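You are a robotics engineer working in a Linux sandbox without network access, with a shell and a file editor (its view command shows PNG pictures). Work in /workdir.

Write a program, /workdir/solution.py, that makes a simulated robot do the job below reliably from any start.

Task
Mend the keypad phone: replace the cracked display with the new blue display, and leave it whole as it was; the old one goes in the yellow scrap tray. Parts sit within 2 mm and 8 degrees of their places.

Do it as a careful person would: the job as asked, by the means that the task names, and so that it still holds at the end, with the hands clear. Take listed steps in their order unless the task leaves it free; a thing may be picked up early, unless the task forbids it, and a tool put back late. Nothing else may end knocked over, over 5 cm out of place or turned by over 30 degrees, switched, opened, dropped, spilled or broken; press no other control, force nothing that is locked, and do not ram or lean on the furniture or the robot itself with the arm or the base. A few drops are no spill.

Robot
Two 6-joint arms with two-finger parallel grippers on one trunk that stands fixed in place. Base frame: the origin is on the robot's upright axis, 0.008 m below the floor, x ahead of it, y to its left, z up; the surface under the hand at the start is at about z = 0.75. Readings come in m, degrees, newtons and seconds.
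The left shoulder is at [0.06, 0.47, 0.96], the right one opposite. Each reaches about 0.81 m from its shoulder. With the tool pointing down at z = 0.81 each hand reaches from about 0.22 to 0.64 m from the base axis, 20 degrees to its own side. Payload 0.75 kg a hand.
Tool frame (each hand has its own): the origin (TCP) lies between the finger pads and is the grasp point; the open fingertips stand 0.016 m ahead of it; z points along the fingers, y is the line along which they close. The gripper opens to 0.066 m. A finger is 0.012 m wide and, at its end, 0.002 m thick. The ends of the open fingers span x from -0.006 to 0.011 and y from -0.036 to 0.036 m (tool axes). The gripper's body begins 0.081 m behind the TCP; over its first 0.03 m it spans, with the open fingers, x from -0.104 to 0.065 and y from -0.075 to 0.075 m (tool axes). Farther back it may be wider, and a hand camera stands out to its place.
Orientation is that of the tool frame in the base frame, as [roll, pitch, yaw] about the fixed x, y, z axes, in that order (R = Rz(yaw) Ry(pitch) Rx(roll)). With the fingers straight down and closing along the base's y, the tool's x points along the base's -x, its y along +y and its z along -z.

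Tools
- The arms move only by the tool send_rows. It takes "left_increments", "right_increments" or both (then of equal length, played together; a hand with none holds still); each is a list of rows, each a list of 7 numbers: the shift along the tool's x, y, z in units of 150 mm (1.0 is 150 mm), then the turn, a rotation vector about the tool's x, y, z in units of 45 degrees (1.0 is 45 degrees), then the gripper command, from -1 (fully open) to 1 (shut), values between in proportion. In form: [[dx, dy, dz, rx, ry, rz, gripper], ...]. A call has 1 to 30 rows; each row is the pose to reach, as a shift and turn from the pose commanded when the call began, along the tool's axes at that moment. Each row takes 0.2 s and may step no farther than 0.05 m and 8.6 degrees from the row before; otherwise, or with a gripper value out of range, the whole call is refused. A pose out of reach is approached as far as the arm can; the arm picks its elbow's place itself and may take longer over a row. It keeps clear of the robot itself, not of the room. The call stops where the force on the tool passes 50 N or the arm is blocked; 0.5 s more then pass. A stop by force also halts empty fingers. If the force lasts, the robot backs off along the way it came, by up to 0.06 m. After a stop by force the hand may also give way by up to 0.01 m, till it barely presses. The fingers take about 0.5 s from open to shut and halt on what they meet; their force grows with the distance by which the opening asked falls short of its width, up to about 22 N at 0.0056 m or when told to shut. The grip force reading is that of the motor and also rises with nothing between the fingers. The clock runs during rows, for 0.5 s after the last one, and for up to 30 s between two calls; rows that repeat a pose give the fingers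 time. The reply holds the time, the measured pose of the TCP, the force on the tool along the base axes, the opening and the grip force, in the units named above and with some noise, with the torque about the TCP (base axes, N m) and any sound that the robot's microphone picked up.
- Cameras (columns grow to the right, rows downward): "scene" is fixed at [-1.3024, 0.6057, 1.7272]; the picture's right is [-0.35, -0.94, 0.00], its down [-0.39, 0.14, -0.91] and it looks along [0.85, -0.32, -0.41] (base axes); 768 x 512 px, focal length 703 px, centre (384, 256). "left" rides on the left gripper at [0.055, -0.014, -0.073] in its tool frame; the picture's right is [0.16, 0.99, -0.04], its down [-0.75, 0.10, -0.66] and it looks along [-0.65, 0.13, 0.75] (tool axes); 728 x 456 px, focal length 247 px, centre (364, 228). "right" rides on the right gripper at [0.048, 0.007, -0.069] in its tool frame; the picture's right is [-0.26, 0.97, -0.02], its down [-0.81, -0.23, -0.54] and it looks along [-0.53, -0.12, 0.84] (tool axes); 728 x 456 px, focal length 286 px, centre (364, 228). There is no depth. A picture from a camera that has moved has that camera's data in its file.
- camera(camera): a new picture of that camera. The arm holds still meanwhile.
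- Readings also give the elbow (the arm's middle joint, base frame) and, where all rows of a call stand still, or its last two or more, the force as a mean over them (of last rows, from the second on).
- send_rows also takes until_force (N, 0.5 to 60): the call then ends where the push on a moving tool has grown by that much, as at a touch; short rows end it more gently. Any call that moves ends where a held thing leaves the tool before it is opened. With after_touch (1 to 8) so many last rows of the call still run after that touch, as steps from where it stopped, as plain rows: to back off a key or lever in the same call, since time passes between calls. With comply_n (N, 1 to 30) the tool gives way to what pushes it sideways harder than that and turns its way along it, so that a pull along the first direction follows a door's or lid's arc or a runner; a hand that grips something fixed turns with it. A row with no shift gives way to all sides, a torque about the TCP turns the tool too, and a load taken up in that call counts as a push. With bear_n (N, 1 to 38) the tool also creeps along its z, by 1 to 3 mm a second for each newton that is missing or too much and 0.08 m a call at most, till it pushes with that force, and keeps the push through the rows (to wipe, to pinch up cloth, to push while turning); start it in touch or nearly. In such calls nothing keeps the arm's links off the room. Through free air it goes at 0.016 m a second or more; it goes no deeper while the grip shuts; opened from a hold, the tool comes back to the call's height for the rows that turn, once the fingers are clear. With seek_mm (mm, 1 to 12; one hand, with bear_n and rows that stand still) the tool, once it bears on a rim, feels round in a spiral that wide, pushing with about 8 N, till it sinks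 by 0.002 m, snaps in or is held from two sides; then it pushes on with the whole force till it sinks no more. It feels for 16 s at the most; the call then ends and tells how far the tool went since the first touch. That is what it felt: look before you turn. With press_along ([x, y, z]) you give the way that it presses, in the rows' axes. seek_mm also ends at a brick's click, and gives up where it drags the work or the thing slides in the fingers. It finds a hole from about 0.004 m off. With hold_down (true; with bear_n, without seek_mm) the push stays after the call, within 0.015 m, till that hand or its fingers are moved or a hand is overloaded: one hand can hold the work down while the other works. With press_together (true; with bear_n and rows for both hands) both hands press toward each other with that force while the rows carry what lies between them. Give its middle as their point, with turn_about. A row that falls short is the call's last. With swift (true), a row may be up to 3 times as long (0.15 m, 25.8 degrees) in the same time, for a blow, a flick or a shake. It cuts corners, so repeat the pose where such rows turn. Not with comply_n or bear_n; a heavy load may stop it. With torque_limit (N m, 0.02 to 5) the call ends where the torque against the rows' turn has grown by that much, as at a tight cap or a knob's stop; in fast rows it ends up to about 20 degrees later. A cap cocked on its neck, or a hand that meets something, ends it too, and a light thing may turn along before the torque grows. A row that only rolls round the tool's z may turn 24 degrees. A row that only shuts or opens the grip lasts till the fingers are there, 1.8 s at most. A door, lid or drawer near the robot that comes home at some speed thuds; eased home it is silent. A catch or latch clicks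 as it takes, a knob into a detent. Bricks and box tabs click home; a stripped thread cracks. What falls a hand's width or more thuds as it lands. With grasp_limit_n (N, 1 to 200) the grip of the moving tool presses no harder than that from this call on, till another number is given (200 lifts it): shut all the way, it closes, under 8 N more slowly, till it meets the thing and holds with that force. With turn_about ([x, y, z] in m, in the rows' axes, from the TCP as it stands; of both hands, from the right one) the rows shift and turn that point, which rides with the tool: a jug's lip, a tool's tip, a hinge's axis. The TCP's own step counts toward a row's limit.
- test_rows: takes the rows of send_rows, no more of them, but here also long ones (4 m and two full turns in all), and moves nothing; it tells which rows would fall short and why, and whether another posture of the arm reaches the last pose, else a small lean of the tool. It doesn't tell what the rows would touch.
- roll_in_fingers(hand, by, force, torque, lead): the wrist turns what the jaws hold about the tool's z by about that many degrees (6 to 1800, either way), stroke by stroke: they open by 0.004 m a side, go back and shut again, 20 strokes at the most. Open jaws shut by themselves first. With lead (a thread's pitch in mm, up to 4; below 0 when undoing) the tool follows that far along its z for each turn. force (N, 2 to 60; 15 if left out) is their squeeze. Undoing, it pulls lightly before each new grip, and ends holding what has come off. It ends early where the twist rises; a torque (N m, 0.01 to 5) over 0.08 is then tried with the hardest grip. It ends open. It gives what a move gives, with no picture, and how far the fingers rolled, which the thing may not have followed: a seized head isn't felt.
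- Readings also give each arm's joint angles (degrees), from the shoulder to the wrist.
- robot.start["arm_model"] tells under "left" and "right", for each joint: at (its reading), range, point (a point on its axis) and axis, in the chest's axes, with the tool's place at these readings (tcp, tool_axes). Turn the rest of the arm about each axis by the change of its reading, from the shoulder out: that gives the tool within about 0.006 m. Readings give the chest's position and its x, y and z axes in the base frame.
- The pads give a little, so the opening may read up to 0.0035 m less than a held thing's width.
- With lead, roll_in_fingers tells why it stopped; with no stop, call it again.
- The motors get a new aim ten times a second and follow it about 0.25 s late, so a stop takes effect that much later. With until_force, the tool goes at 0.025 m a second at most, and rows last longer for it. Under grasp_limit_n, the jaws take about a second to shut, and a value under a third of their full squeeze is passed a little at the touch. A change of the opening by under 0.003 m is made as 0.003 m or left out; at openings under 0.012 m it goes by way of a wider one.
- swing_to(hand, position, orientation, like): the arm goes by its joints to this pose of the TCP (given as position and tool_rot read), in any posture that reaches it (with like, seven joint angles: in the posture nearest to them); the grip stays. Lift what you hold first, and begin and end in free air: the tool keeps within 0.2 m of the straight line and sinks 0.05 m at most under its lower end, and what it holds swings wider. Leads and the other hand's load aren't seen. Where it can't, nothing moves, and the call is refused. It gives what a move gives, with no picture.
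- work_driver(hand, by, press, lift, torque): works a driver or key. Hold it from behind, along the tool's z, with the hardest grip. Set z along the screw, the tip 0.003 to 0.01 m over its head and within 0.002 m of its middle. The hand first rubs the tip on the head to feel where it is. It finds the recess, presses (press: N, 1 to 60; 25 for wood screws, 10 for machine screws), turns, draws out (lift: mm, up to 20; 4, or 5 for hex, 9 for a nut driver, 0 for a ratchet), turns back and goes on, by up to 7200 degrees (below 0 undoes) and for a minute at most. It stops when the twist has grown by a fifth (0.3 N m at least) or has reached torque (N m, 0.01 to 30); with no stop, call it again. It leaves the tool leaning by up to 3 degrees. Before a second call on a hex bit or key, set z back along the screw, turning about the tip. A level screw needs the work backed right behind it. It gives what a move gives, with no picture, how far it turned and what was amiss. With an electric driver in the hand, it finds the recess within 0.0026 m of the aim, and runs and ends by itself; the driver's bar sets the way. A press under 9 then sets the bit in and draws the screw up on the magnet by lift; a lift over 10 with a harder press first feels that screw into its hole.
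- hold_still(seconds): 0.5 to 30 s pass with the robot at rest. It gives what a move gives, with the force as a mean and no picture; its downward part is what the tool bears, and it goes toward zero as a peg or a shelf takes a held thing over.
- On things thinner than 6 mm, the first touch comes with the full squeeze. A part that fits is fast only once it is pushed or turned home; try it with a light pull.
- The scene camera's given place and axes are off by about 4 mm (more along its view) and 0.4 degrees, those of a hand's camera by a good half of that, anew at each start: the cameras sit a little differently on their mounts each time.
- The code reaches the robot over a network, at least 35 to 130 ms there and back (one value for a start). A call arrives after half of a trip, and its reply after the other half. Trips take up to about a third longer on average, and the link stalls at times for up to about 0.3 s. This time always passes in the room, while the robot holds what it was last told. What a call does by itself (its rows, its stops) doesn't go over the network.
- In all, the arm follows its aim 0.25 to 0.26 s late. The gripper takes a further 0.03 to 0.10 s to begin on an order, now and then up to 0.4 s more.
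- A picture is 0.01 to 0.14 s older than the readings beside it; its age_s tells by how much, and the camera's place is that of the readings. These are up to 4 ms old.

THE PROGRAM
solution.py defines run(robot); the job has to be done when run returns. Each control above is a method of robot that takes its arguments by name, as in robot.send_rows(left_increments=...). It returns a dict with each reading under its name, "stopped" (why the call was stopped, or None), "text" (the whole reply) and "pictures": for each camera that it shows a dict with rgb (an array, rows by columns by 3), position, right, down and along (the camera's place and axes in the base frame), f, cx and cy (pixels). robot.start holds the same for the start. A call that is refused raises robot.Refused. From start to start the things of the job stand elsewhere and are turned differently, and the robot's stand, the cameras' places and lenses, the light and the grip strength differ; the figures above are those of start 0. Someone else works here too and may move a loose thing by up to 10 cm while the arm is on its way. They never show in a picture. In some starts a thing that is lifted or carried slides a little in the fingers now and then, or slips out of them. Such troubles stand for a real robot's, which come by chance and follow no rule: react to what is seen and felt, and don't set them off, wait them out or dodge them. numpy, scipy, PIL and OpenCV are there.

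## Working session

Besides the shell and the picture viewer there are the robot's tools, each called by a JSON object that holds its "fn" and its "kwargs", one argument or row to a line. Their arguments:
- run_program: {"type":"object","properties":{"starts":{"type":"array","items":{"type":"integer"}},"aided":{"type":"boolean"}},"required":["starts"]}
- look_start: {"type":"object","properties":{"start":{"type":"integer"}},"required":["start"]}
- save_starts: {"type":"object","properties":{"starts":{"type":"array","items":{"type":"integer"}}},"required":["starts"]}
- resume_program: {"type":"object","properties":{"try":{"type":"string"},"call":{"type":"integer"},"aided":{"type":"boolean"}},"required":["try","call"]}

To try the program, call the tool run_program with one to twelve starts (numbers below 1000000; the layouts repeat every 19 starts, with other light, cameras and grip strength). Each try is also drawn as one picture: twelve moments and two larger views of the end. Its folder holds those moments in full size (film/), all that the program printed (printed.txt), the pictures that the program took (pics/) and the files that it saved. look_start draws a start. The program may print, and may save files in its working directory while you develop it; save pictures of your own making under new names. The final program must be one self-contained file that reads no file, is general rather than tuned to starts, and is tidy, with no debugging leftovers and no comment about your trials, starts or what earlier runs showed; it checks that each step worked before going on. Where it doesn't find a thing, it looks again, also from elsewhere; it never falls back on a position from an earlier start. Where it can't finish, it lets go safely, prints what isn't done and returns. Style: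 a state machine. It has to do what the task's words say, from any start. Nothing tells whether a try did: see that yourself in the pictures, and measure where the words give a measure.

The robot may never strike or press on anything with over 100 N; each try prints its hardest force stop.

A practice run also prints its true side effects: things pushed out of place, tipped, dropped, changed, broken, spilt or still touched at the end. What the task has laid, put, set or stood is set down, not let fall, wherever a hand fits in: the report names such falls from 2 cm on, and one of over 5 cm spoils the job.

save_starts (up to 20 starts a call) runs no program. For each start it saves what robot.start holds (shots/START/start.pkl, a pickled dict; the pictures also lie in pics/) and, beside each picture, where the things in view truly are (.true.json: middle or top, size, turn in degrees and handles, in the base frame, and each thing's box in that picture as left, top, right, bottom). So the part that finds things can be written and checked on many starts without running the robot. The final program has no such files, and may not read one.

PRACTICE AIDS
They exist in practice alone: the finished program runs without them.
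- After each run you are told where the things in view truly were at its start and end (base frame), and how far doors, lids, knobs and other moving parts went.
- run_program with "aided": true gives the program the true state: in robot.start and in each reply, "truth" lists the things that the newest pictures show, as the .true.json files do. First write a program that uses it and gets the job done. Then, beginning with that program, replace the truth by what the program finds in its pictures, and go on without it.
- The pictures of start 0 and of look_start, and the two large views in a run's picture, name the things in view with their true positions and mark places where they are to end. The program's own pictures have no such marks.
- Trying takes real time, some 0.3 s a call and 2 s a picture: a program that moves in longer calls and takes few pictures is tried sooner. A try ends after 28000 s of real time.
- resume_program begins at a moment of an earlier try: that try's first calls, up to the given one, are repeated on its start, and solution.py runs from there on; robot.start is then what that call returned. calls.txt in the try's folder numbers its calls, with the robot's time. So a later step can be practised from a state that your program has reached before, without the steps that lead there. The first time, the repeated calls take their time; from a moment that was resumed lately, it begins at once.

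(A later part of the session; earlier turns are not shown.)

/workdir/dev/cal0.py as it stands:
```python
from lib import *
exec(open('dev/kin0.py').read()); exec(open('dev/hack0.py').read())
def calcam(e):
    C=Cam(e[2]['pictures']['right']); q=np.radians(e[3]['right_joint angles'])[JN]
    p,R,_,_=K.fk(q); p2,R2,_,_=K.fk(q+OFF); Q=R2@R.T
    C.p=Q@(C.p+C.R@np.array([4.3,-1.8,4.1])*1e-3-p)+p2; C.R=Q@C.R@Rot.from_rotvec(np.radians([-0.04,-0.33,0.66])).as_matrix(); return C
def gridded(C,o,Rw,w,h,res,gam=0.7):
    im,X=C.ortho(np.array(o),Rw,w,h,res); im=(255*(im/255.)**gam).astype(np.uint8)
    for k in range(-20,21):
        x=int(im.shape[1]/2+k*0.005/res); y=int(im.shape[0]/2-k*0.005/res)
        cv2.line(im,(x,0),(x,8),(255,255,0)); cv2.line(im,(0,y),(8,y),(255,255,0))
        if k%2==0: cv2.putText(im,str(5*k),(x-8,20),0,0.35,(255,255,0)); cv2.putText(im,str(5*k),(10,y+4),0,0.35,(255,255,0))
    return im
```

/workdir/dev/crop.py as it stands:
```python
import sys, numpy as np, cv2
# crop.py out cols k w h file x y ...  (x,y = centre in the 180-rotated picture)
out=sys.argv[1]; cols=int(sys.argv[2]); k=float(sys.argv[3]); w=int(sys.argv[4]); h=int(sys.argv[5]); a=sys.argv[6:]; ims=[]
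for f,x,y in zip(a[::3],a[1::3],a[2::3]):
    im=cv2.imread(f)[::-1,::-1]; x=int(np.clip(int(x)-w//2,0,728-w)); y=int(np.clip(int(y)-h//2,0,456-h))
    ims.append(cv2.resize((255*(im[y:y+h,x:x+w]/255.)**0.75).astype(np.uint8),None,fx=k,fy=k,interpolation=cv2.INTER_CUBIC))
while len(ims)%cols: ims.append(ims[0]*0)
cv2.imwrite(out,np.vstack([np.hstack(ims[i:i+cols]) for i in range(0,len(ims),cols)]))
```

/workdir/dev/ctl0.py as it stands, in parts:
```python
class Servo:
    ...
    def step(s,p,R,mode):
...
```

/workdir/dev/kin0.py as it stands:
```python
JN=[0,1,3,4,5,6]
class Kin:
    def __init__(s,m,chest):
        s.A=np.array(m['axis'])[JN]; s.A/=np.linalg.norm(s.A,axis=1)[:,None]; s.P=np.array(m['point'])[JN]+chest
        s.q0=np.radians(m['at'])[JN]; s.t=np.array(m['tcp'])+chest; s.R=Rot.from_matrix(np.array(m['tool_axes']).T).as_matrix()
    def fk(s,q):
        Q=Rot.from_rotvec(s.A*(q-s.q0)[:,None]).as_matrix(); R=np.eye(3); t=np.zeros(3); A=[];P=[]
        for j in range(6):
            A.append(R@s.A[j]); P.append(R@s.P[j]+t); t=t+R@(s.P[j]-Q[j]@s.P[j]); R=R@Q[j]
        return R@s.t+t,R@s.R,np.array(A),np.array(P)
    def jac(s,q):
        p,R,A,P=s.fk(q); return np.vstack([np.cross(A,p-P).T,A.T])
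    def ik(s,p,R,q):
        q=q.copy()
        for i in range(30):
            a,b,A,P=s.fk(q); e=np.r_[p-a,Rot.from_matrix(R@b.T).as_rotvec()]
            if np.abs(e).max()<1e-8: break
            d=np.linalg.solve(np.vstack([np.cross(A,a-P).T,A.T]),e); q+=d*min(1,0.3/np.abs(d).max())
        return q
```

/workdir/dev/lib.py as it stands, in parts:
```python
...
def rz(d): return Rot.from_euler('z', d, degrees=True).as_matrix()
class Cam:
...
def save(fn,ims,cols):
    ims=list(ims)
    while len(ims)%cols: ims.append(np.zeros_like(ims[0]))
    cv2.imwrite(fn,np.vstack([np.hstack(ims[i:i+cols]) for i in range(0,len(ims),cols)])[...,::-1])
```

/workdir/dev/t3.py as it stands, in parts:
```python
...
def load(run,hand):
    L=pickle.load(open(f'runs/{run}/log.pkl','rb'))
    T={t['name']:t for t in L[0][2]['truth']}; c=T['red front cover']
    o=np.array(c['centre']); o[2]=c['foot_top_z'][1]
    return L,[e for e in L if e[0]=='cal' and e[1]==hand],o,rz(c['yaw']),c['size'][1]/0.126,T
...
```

View /workdir/tmp/m0.png

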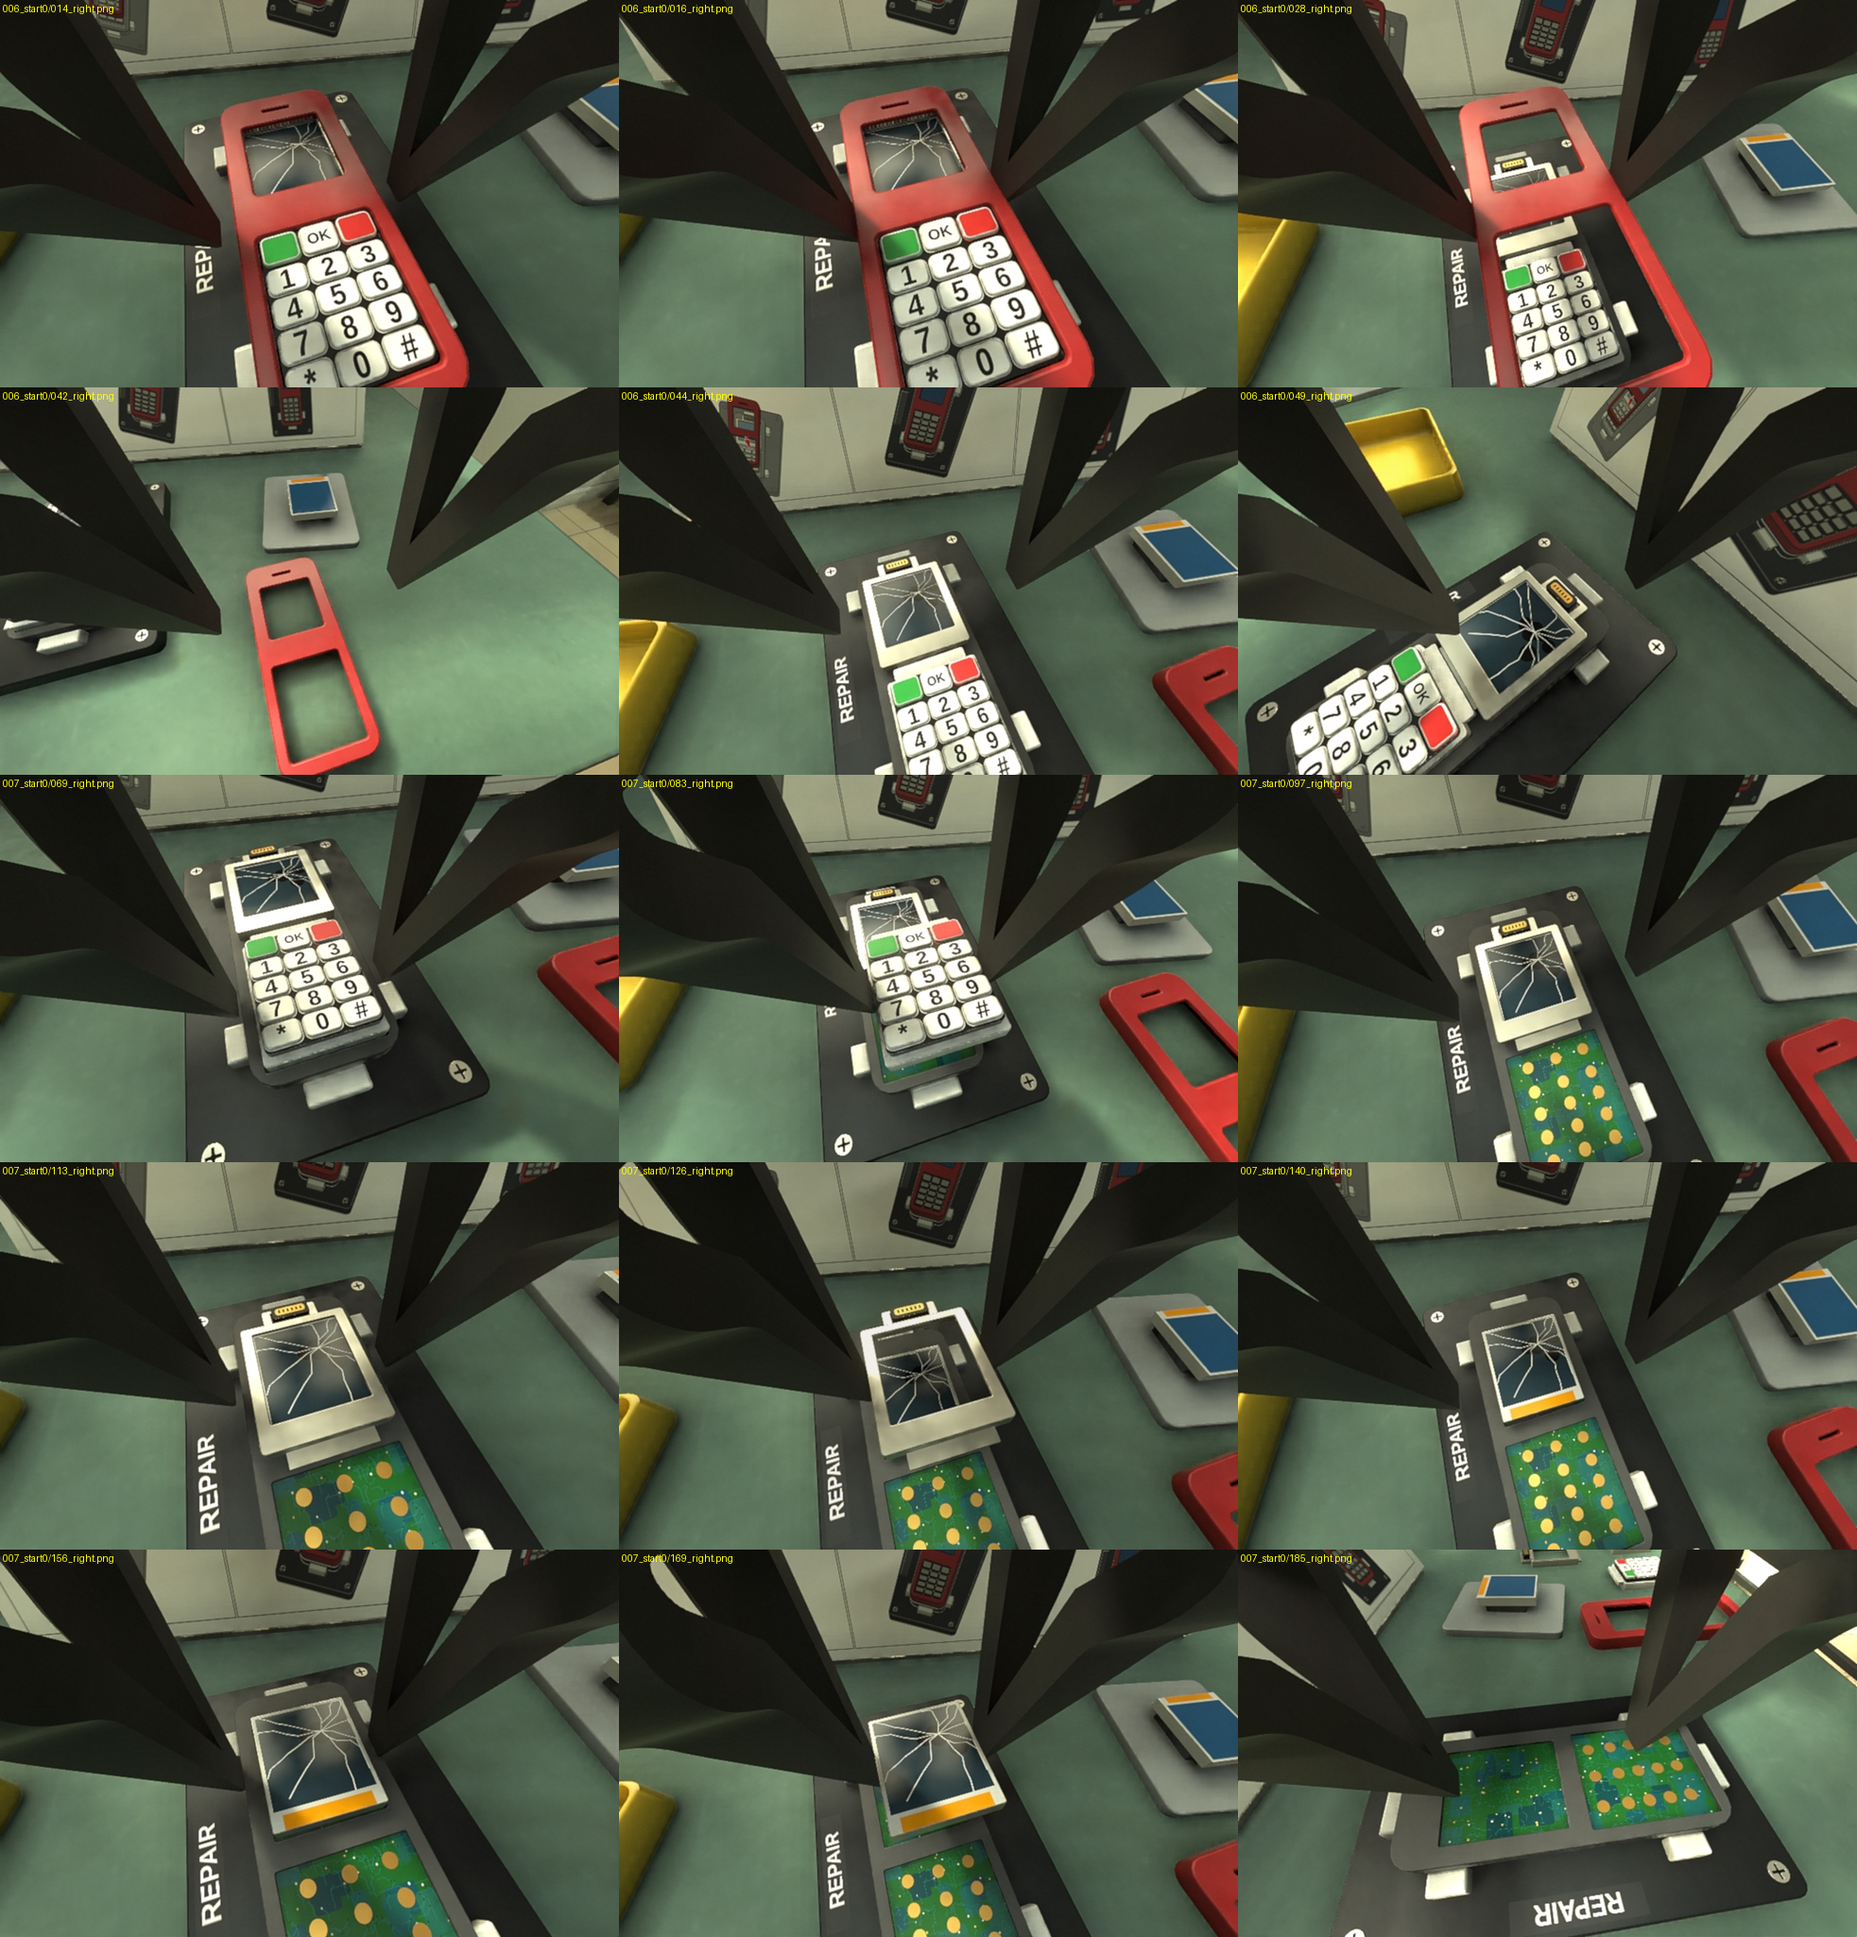

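```bash
cd /workdir; cat > dev/t12.py <<'E'
from lib import *
import json,glob
for s in range(19):
    d=pickle.load(open(f'shots/{s}/start.pkl','rb')); T={}
    for f in glob.glob(f'shots/{s}/pics/*.true.json'):
        j=json.load(open(f)); j=j if isinstance(j,list) else [v for v in j.values() if isinstance(v,list)][0]
        for t in j:
            if t['name']=='leaflet' and t['centre'][1]>0.25: continue
            T[t['name']]=t
    o=f'{s:2d} '
    for n in ['cracked display','new blue display','yellow scrap tray']:
        if n not in T: o+=' --- |'; continue
        c=np.array(T[n]['centre']); r=[np.linalg.norm(c+[0,0,0.215]-[0.06,y,0.96]) for y in(0.47,-0.47)]
        o+=f"{c[0]:.3f} {c[1]:6.3f} {c[2]:.3f} yaw{T[n]['yaw']:5.0f} L{r[0]:.3f} R{r[1]:.3f} | "
    o+=str(T.get('leaflet',{}).get('centre'))+str(T.get('leaflet',{}).get('size'))+str(T['red front cover']['size'])
    print(o)
M=[]
for s in range(19):
    d=pickle.load(open(f'shots/{s}/start.pkl','rb'))
    for h in ['left','right']:
        C=Cam(d['pictures'][h]); R=Rot.from_euler('xyz',d[h+'_tool_rot'],degrees=True).as_matrix(); p=R.T@(C.p-d[h+'_position']); Rc=R.T@C.R
        a=np.degrees(np.arctan2(-Rc[0,2],Rc[2,2]))
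        M.append([*p*1000,a,np.degrees(np.arcsin(Rc[1,2])),np.degrees(np.arcsin(Rc[1,1])),C.f,a-np.degrees(np.arctan(228/C.f))])
M=np.array(M); print(M.min(0).round(1),M.mean(0).round(1),M.max(0).round(1),sep='\n'); print(d['arm_model']['left'], d['pictures']['left']['right'],d['pictures']['left']['position'],d['pictures']['left']['f'],d['pictures']['left']['rgb'].shape)
D=pickle.load(open('tmp/ba.pkl','rb'))
for k,v in D.items():
    W=v['W']; ex=W[1]+W[3]-W[0]-W[2]; ey=W[0]+W[1]-W[2]-W[3]; L=np.linalg.norm(ey)/2; ez=np.cross(ex,ey); B=np.array([e/np.linalg.norm(e) for e in(ex,ey,ez)])
    print(k,(((W-W[:4].mean(0))@B.T)[[0,1,2,3,4,6,16,18]]/L*150.6).round(2).tolist())
E
python dev/t12.py
```

```text
 0 0.404 -0.059 0.772 yaw  -88 L0.632 R0.537 | 0.400 -0.235 0.766 yaw   83 L0.783 R0.414 | 0.406  0.135 0.762 yaw -101 L0.482 R0.697 | [0.615, -0.121, 0.9][0.427, 0.198, 0.301][0.052, 0.126, 0.01]
 1 0.498  0.074 0.764 yaw  -89 L0.591 R0.699 | 0.503 -0.130 0.761 yaw  -80 L0.746 R0.559 | 0.494  0.240 0.756 yaw  -91 L0.491 R0.832 | NoneNone[0.052, 0.126, 0.008]
 2 0.406 -0.031 0.695 yaw  -97 L0.611 R0.561 | 0.382 -0.184 0.690 yaw   92 L0.731 R0.434 | 0.423  0.126 0.686 yaw  -87 L0.504 R0.700 | [0.632, -0.02, 0.795][0.382, 0.193, 0.241][0.047, 0.115, 0.008]
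 3 0.457 -0.090 0.703 yaw  -96 L0.688 R0.551 | 0.397 -0.268 0.699 yaw  -62 L0.813 R0.396 | 0.494  0.075 0.695 yaw  -98 L0.589 R0.698 | [0.687, -0.082, 0.802][0.37, 0.175, 0.235][0.047, 0.114, 0.008]
 4 0.493  0.095 0.771 yaw  -87 L0.573 R0.712 | 0.508  0.267 0.766 yaw  -78 L0.492 R0.863 | 0.439 -0.102 0.762 yaw  -63 L0.686 R0.529 | NoneNone[0.05, 0.121, 0.009]
 5 0.441 -0.110 0.777 yaw  -92 L0.695 R0.525 | 0.442 -0.316 0.770 yaw -106 L0.874 R0.413 | 0.473  0.061 0.766 yaw  -75 L0.582 R0.673 | [0.643, -0.206, 0.899][0.416, 0.194, 0.29][0.052, 0.126, 0.009]
 6 0.383  0.095 0.680 yaw  -88 L0.499 R0.654 | 0.333 -0.042 0.676 yaw -117 L0.584 R0.512 | 0.366  0.276 0.672 yaw  -85 L0.370 R0.810 | [0.544, -0.025, 0.786][0.37, 0.18, 0.251][0.046, 0.112, 0.008]
 7 0.492 -0.082 0.718 yaw  -89 L0.701 R0.581 | 0.404 -0.278 0.714 yaw  137 L0.824 R0.395 | 0.488  0.056 0.710 yaw -100 L0.596 R0.679 | NoneNone[0.046, 0.112, 0.008]
 8 0.432 -0.071 0.738 yaw  -93 L0.657 R0.546 | 0.455 -0.248 0.731 yaw   53 L0.820 R0.453 | 0.436  0.105 0.727 yaw -108 L0.524 R0.687 | [0.735, -0.018, 0.863][0.403, 0.193, 0.295][0.051, 0.124, 0.01]
 9 0.448  0.034 0.723 yaw  -86 L0.584 R0.636 | 0.415 -0.138 0.719 yaw  141 L0.705 R0.487 | 0.456  0.225 0.714 yaw  -66 L0.467 R0.801 | [0.683, 0.137, 0.832][0.422, 0.179, 0.257][0.048, 0.115, 0.008]
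10 0.439  0.054 0.751 yaw  -92 L0.563 R0.647 | 0.411 -0.204 0.747 yaw -132 L0.760 R0.440 | 0.458  0.266 0.743 yaw  -83 L0.447 R0.837 | [0.742, 0.151, 0.866][0.485, 0.205, 0.271][0.054, 0.131, 0.009]
11 0.528 -0.104 0.699 yaw  -89 L0.742 R0.596 | 0.435 -0.274 0.695 yaw  -69 L0.835 R0.426 | 0.523  0.074 0.691 yaw  -92 L0.612 R0.716 | NoneNone[0.049, 0.119, 0.007]
12 0.400  0.062 0.686 yaw  -87 L0.534 R0.634 | 0.376 -0.116 0.680 yaw  -65 L0.669 R0.479 | 0.418  0.218 0.676 yaw  -68 L0.443 R0.779 | [0.628, 0.138, 0.797][0.44, 0.197, 0.264][0.048, 0.117, 0.009]
13 0.518 -0.111 0.756 yaw  -95 L0.740 R0.582 | 0.525  0.066 0.751 yaw -162 L0.616 R0.710 | 0.457 -0.333 0.746 yaw   27 L0.896 R0.420 | NoneNone[0.05, 0.122, 0.009]
14 0.392 -0.122 0.737 yaw  -95 L0.679 R0.481 | 0.339 -0.243 0.732 yaw   96 L0.766 R0.360 | 0.405  0.048 0.727 yaw  -83 L0.545 R0.623 | [0.597, -0.133, 0.856][0.41, 0.19, 0.282][0.052, 0.127, 0.009]
15 0.485 -0.132 0.773 yaw  -95 L0.737 R0.544 | 0.492  0.034 0.768 yaw  -89 L0.614 R0.664 | 0.489 -0.248 0.763 yaw  179 L0.837 R0.483 | NoneNone[0.055, 0.134, 0.009]
16 0.457  0.079 0.678 yaw  -90 L0.561 R0.681 | 0.477 -0.081 0.674 yaw   42 L0.695 R0.575 | 0.458  0.220 0.670 yaw  -97 L0.476 R0.800 | NoneNone[0.049, 0.119, 0.007]
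17 0.433  0.083 0.777 yaw  -87 L0.538 R0.668 | 0.358 -0.055 0.771 yaw   97 L0.604 R0.512 | 0.447  0.261 0.766 yaw  -94 L0.440 R0.827 | [0.678, 0.069, 0.904][0.42, 0.208, 0.297][0.054, 0.131, 0.009]
18 0.414 -0.100 0.762 yaw  -96 L0.671 R0.512 | 0.379 -0.256 0.756 yaw  103 L0.793 R0.384 | 0.436  0.096 0.752 yaw -100 L0.530 R0.680 | [0.668, -0.09, 0.882][0.405, 0.207, 0.284][0.052, 0.126, 0.009]
[ 45.2 -18.2 -76.5  29.8 -12.3 -18.2 243.  -10.4]
[ 49.3  -0.3 -72.4  35.7   0.4  -1.  277.6  -3.8]
[ 57.2  17.  -68.2  40.9  12.6  17.4 306.6   2.3]
{'at': [61.37, 21.8, 0.0, 62.75, 0.01, 96.4, 61.06], 'range': [[-175.0, 175.0], [-104.0, 70.0], [0.0, 0.0], [2.0, 178.0], [-175.0, 175.0], [-105.0, 126.0], [-175.0, 175.0]], 'point': [[0.06, 0.47, -0.048], [0.06, 0.47, 0.0], [0.06, 0.47, 0.0], [0.1399, 0.3237, 0.2564], [0.2353, 0.1489, 0.2754], [0.283, 0.0616, 0.2849], [0.2821, 0.0631, 0.1802]], 'axis': [[0.0, 0.0, -1.0], [0.8777, 0.4791, 0.0], [0.0, 0.0, 0.0], [0.8777, 0.4791, 0.0], [-0.477, 0.8738, -0.095], [0.8778, 0.4791, -0.0002], [0.0081, -0.0144, 0.9999]], 'slides': [False, False, False, False, False, False, False], 'tcp': [0.2814, 0.0644, 0.0852], 'tool_axes': [[-1.0, 0.0046, 0.0073], [0.0047, 0.9999, 0.0144], [-0.0073, 0.0144, -0.9999]]} [-0.1654  0.9854  0.0389] [0.2357 0.0518 1.1169] 243.0 (456, 728, 3)
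('003_start0', 'right') [[-43.37, 75.47, 0.02], [43.06, 75.13, -0.02], [-43.3, -75.29, -0.02], [43.61, -75.31, 0.02], [-13.26, -15.04, 19.04], [12.91, -15.68, 18.99], [-13.3, -51.94, 18.95], [12.77, -52.38, 19.06]]
('003_start0', 'left') [[-43.31, 75.44, 0.05], [43.04, 75.16, -0.05], [-43.26, -75.29, -0.05], [43.54, -75.31, 0.05], [-13.26, -15.1, 18.88], [12.84, -15.75, 18.91], [-13.27, -51.97, 18.91], [12.74, -52.42, 19.01]]
('003_start6', 'right') [[-42.84, 74.37, 0.39], [44.04, 76.23, -0.39], [-44.8, -75.07, -0.39], [43.61, -75.53, 0.39], [-14.18, -13.96, 17.45], [12.64, -14.8, 18.14], [-14.63, -51.59, 17.73], [12.24, -52.06, 18.44]]
('003_start6', 'left') [[-43.35, 75.46, 0.01], [43.05, 75.14, -0.01], [-43.33, -75.29, -0.01], [43.63, -75.31, 0.01], [-13.25, -14.92, 17.55], [12.89, -15.59, 17.62], [-13.33, -51.98, 17.77], [12.74, -52.45, 17.74]]
```

```bash
cd /workdir; P=runs/006_start0/pics; Q=runs/007_start0/pics; python dev/crop.py tmp/m0.png 2 2.4 380 380 $P/028_right.png 400 270 $Q/083_right.png 380 270 $Q/126_right.png 370 270 $Q/185_right.png 420 270; ls runs/009_start0/pics runs/010_start0/pics | grep png | tr '\n' ' '
```

```text
185_right.png 203_right.png 217_right.png 228_right.png 245_right.png 190_right.png 207_right.png 210_right.png 225_right.png 241_right.png 244_right.png 250_right.png 254_right.png 280_right.png 297_right.png 311_right.png 313_right.png 317_right.png 321_right.png 337_right.png 348_right.png 350_right.png 353_right.png 357_right.png 381_right.png 
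```

View /workdir/tmp/m0.png

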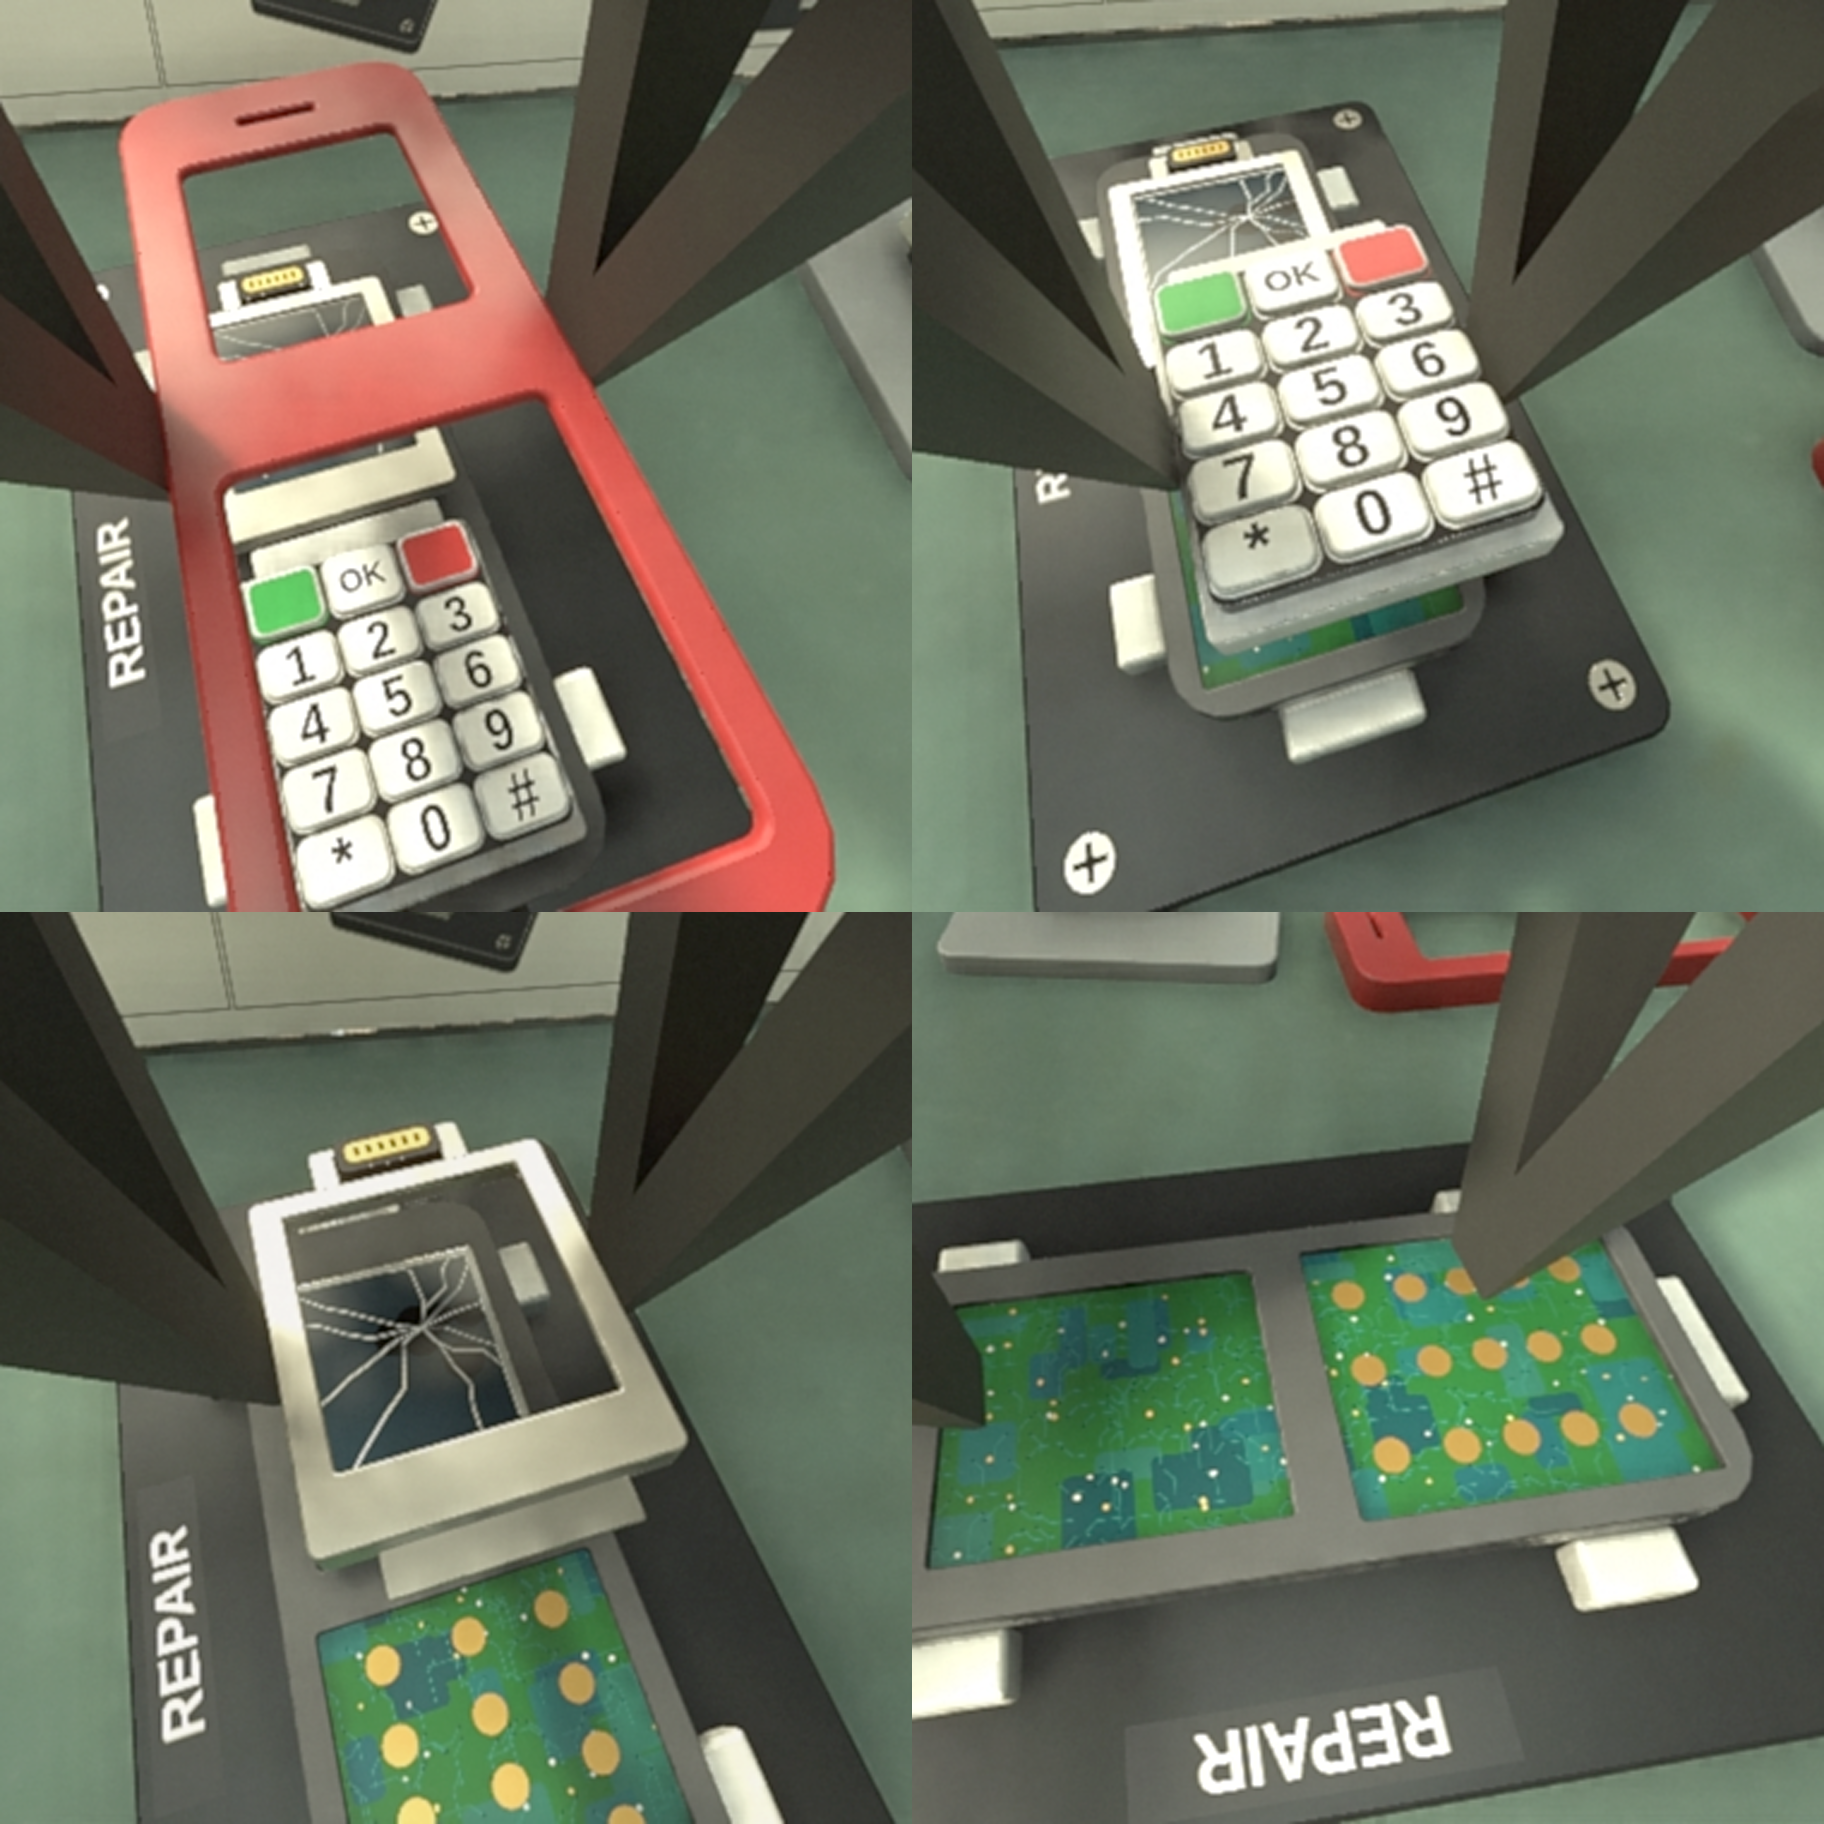

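```bash
cd /workdir
mkdir -p src; ls src; cat runs/010_start0/printed.txt | cut -c1-170 | head -120
```

```text
  hover 6 [0.8 0.4 1.5]
  press [0.8 0.5 0.1] [0.6 1.  8.2]
    keypad phone body [0.381, -0.061, 0.767] [0.052, 0.126, 0.01] -88.0 0 [0.762, 0.772]
    cracked display [0.404, -0.06, 0.773] [0.038, 0.046, 0.006] -88.0 0 [0.77, 0.777]
  hover 2 [-0.7  0.5 -0.4]
  press [0.  0.5 5.3] [ -8.5 -10.   21. ]
    keypad phone body [0.381, -0.06, 0.767] [0.052, 0.126, 0.01] -88.0 0 [0.762, 0.772]
    cracked display [0.405, -0.059, 0.773] [0.038, 0.046, 0.006] -88.0 0 [0.77, 0.776]
    keypad phone body [0.381, -0.06, 0.767] [0.052, 0.126, 0.01] -88.0 0 [0.762, 0.772]
    cracked display [0.405, -0.059, 0.773] [0.038, 0.046, 0.006] -88.0 0 [0.77, 0.777]
== clamp
  hover 3 [-0.1  0.3  0.5]
  at [ 0.033  -1.0693 -0.9684]
  hover 2 [ 0.3 -0.1  0.7]
{'name': 'steel display clamp', 'centre': [0.407, -0.06, 0.79], 'size': [0.044, 0.065, 0.006], 'yaw': -89.0, 'tilt': 1, 'foot_top_z': [0.787, 0.793]}
  hover 6 [ 0.6  0.5 -0.1]
  press [ 0.9 -0.7  3.1] [-2.5 -2.7  7.3]
    keypad phone body [0.381, -0.06, 0.767] [0.052, 0.126, 0.01] -88.0 2 [0.761, 0.774]
    steel display clamp [0.406, -0.059, 0.778] [0.044, 0.065, 0.006] -89.0 1 [0.775, 0.782]
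  wiggle 0.002 [ 0.9 -0.7 -0. ] [-1.6 -1.7  3.7] ['snap']
    keypad phone body [0.381, -0.06, 0.767] [0.052, 0.126, 0.01] -88.0 0 [0.762, 0.773]
    steel display clamp [0.406, -0.059, 0.775] [0.044, 0.065, 0.006] -89.0 0 [0.772, 0.779]
  press [ 1.2 -0.3 -0.3] [-4.3 -5.5 12.2]
    keypad phone body [0.381, -0.06, 0.767] [0.052, 0.126, 0.01] -88.0 0 [0.762, 0.772]
    steel display clamp [0.407, -0.059, 0.775] [0.044, 0.065, 0.006] -89.0 0 [0.772, 0.778]
    keypad phone body [0.381, -0.06, 0.767] [0.052, 0.126, 0.01] -88.0 0 [0.762, 0.772]
    steel display clamp [0.407, -0.059, 0.775] [0.044, 0.065, 0.006] -89.0 0 [0.772, 0.778]
  hover 2 [-0.2  0.8  0.6]
  press [1.  0.2 0.9] [-14.  -16.4  30.2]
    gold mesh receiver [0.433, -0.059, 0.776] [0.016, 0.007, 0.006] -89.0 0 [0.773, 0.779]
    keypad phone body [0.381, -0.06, 0.767] [0.052, 0.126, 0.01] -88.0 0 [0.762, 0.772]
    steel display clamp [0.407, -0.059, 0.775] [0.044, 0.065, 0.006] -89.0 0 [0.772, 0.778]
== white keypad
  hover 3 [-0.7 -0.5 -0.8]
  at [ 0.4631 -0.5162  0.3842]
  hover 3 [ 0.7  0.4 -0.7]
{'name': 'white keypad', 'centre': [0.35, -0.061, 0.785], 'size': [0.042, 0.054, 0.011], 'yaw': -89.0, 'tilt': 1, 'foot_top_z': [0.779, 0.791]}
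  hover 5 [ 0.2 -0.2  0.5]
  press [-0.3 -0.2  5. ] [-1.5 -1.9  6.7]
    white keypad [0.349, -0.061, 0.776] [0.042, 0.054, 0.011] -89.0 0 [0.771, 0.782]
    keypad phone body [0.381, -0.06, 0.768] [0.052, 0.126, 0.01] -88.0 2 [0.761, 0.775]
  wiggle 0.002 [0.  0.1 4.6] [-2.1 -1.9  9.6] []
    white keypad [0.349, -0.061, 0.776] [0.042, 0.054, 0.011] -89.0 1 [0.77, 0.782]
    keypad phone body [0.381, -0.06, 0.767] [0.052, 0.126, 0.01] -88.0 1 [0.761, 0.774]
  press [0.  0.1 4.6] [-3.5 -4.8 14.9]
    white keypad [0.349, -0.061, 0.776] [0.042, 0.054, 0.011] -89.0 1 [0.77, 0.782]
    keypad phone body [0.381, -0.06, 0.767] [0.052, 0.126, 0.01] -88.0 1 [0.761, 0.774]
    white keypad [0.35, -0.061, 0.777] [0.042, 0.054, 0.011] -89.0 2 [0.77, 0.783]
    keypad phone body [0.381, -0.06, 0.767] [0.052, 0.126, 0.01] -88.0 0 [0.762, 0.772]
== cover
  hover 2 [-0.2  0.1  0.2]
  at [ 0.3344 -0.3591 -0.2276]
  hover 3 [-0.2  1.1  1.6]
{'name': 'red front cover', 'centre': [0.38, -0.059, 0.793], 'size': [0.052, 0.126, 0.01], 'yaw': -87.0, 'tilt': 0, 'foot_top_z': [0.788, 0.798]}
  hover 1 [-0.2  0.4 -0.1]
  press [-1.1 -0.3  1.1] [-2.2 -3.7  6.8]
    keypad phone body [0.381, -0.06, 0.767] [0.052, 0.126, 0.01] -88.0 0 [0.762, 0.772]
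    red front cover [0.38, -0.061, 0.778] [0.052, 0.126, 0.01] -88.0 0 [0.773, 0.783]
  wiggle 0.002 [0.4 0.7 0.7] [-3.3 -2.  11. ] []
    keypad phone body [0.381, -0.06, 0.767] [0.052, 0.126, 0.01] -88.0 0 [0.762, 0.772]
    red front cover [0.382, -0.06, 0.778] [0.052, 0.126, 0.01] -87.0 0 [0.772, 0.783]
  press [0.4 0.6 0.7] [-2.5 -2.6 12.3]
    keypad phone body [0.381, -0.06, 0.767] [0.052, 0.126, 0.01] -88.0 0 [0.762, 0.772]
    red front cover [0.382, -0.06, 0.778] [0.052, 0.126, 0.01] -87.0 0 [0.772, 0.783]
    keypad phone body [0.381, -0.06, 0.767] [0.052, 0.126, 0.01] -88.0 0 [0.762, 0.772]
    red front cover [0.381, -0.06, 0.778] [0.052, 0.126, 0.01] -86.0 0 [0.773, 0.783]
  hover 2 [ 0.4 -0.6 -0.5]
     [ 1.6 -1.1  0.9] [-8.1 -9.9 18.8] ['snap']
  press [ 1.8 -1.   0.8] [-13.8 -17.   30.9]
    keypad phone body [0.381, -0.06, 0.767] [0.052, 0.126, 0.01] -88.0 0 [0.762, 0.772]
    red front cover [0.381, -0.06, 0.777] [0.052, 0.126, 0.01] -87.0 0 [0.772, 0.782]
```

```bash
cd /workdir; cat > src/a_geom.py <<'E'
import itertools

import cv2
import numpy as np
from scipy.spatial.transform import Rotation

MM = 0.001
DEG = np.pi / 180


class Setback(Exception):
    """A step did not work out, but may be tried again."""


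# ---------------------------------------------------------------- geometry
# Poses are 4 x 4 matrices; most helpers also take whole stacks of them.

inv = np.linalg.inv
norm = np.linalg.norm


def pose(axes=np.eye(3), origin=np.zeros(3)):
    axes, origin = np.asarray(axes, float), np.asarray(origin, float)
    out = np.zeros(np.broadcast_shapes(axes.shape[:-2], origin.shape[:-1]) + (4, 4))
    out[..., :3, :3], out[..., :3, 3], out[..., 3, 3] = axes, origin, 1
    return out


def rotation(vector):
    vector = np.asarray(vector, float)
    return Rotation.from_rotvec(vector.reshape(-1, 3)).as_matrix().reshape(vector.shape + (3,))


def square_axes(rows):
    return Rotation.from_matrix(np.array(rows, float).T).as_matrix()


def shift(x=0.0, y=0.0, z=0.0):
    return pose(origin=[x, y, z])


def spin(x=0.0, y=0.0, z=0.0):
    return pose(rotation([x, y, z]))


def origin_of(frame):
    return frame[..., :3, 3]


def yaw_of(frame):
    return np.arctan2(frame[1, 0], frame[0, 0])


def tilt_of(frame):
    return np.arccos(np.clip(frame[2, 2], -1, 1))


def levelled(frame):
    return shift(*origin_of(frame)) @ spin(z=yaw_of(frame))


def carried(frame, points):
    return points @ np.swapaxes(frame[..., :3, :3], -1, -2) + frame[..., None, :3, 3]


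def nudged(frame, step):
    """The frame shifted by step[:3] and turned about its own origin by step[3:]."""
    return pose(rotation(step[..., 3:]) @ frame[..., :3, :3], origin_of(frame) + step[..., :3])


def gap(start, goal):
    """The step that nudges start onto goal."""
    turn = Rotation.from_matrix(goal[:3, :3] @ start[:3, :3].T).as_rotvec()
    return np.concatenate([origin_of(goal) - origin_of(start), turn])


def wrapped(angle):
    return (angle + np.pi) % (2 * np.pi) - np.pi


def robust_fit(misses, values, spread, width, rounds):
    """Values that bring misses(values), in pixels, near zero.

    Misses far beyond width are ignored; each value is expected within its spread of zero.
    """
    for _ in range(rounds):
        miss = misses(values)
        slope = np.stack([(misses(values + 1e-3 * d) - miss) * 1e3 for d in np.diag(spread)])
        weighted = slope * 4 / (1 + (miss / width) ** 2) ** 2
        values = values - spread * np.linalg.solve(weighted @ slope.T + np.eye(len(values)),
                                                   weighted @ miss + values / spread)
    return values


E
cat > src/b_shapes.py <<'E'
# ---------------------------------------------------------------- what the things look like
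# Proportions in nominal mm; the true size is measured anew each time. A thing's frame lies
# in the middle of its top, with x toward the earpiece and z up.

# Weights on log(red, green, blue) that rise from a mark's surroundings to the mark.
RED = (1.3, -1.3, 0.0)
GREEN = (-1.6, 1.6, 0.0)
BLUE = (-1.3, 0.0, 1.3)
GOLD = (1.3, 0.0, -1.3)
PALE = (2.4, -1.2, 0.0)
DARK = (-0.8, -0.8, -0.8)
BLACK = (1.0, -2.5, 0.0)


class Outline:
    """A rounded rectangle. With a wall it is a solid (> 0) or a hole (< 0) that deep."""

    def __init__(self, x, y, z, length, width, radius, hue, wall=0.0):
        angles = (np.arange(4)[:, None] + np.linspace(0, 1, 7)).ravel() * np.pi / 2
        outward = np.stack([np.cos(angles), np.sin(angles), 0 * angles], 1)
        corners = np.repeat([(1, 1, 0), (-1, 1, 0), (-1, -1, 0), (1, -1, 0)], 7, axis=0)
        ring = corners * [length / 2 - radius, width / 2 - radius, 0] + radius * outward + [x, y, z]
        closed = np.hstack([ring, outward])[np.r_[:len(ring), 0]]
        way = np.r_[0, np.cumsum(norm(np.diff(closed[:, :3], axis=0), axis=1))]
        count = 2 * int(np.sqrt(length + width) * 2.2)
        stops = (np.arange(count) + 0.5) * way[-1] / count
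        samples = np.stack([np.interp(stops, way, column) for column in closed.T], 1)
        self.points, self.outward = samples[:, :3] * MM, samples[:, 3:]
        self.ring, self.hue, self.wall = ring * MM, hue, wall * MM


def disc(x, y, z, radius, hue):
    return Outline(x, y, z, 2 * radius, 2 * radius, radius, hue)


def less(hue):
    return tuple(-weight for weight in hue)


class Shape:
    """Points along edges that show in a picture."""

    def __init__(self, points, along, hues, walls):
        self.points, self.along, self.hues, self.walls = points, along, hues, walls

    @classmethod
    def of(cls, outlines):
        counts = [len(o.points) for o in outlines]
        return cls(np.vstack([o.points for o in outlines]),
                   np.cross([0, 0, 1], np.vstack([o.outward for o in outlines])),
                   np.repeat([o.hue for o in outlines], counts, axis=0),
                   np.repeat([o.wall for o in outlines], counts))

    def fields(self):
        return self.points, self.along, self.hues, self.walls

    def __add__(self, other):
        return Shape(*map(np.concatenate, zip(self.fields(), other.fields())))

    def __getitem__(self, chosen):
        return Shape(*(field[chosen] for field in self.fields()))

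    def scaled(self, scale):
        return Shape(self.points * scale, self.along, self.hues, self.walls * scale[2])

    def moved(self, frame):
        return Shape(carried(frame, self.points), self.along @ frame[:3, :3].T, self.hues, self.walls)

    def seen_from(self, eye):
        """The edge points: at the foot of each wall that faces the eye, else at its top."""
        facing = np.sum((eye[..., None, :] - self.points) * np.cross(self.along, [0, 0, 1]), -1)
        return self.points - ((facing * self.walls > 0) * np.abs(self.walls))[..., None] * [0, 0, 1]


E
cat > dev/t13.py <<'E'
# gridded orthos of the parts (start 0) to read first guesses
from cal0 import *
L6=pickle.load(open('runs/006_start0/log.pkl','rb')); L7=pickle.load(open('runs/007_start0/log.pkl','rb'))
print([e[0] for e in L6],[e[0] for e in L7])
Rw=rz(-88); c=[0.381,-0.060]
ims=[gridded(calcam(e),c+[z],Rw,0.11,0.18,0.0002) for e,z in [(L6[0],0.781),(L7[5],0.761),(L7[11],0.775)]]
save('tmp/m0.png',ims,3)
E
python dev/t13.py
```

```text
['', '', '', '', '', 'in', 'in', 'in', 'in', 'in', 'in'] ['white keypad', 'white keypad', 'white keypad', 'white keypad', 'in', 'in', 'clamp', 'clamp', 'clamp', 'clamp', 'in', 'in', 'cracked', 'cracked', 'cracked', 'cracked', 'in', 'in']
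```

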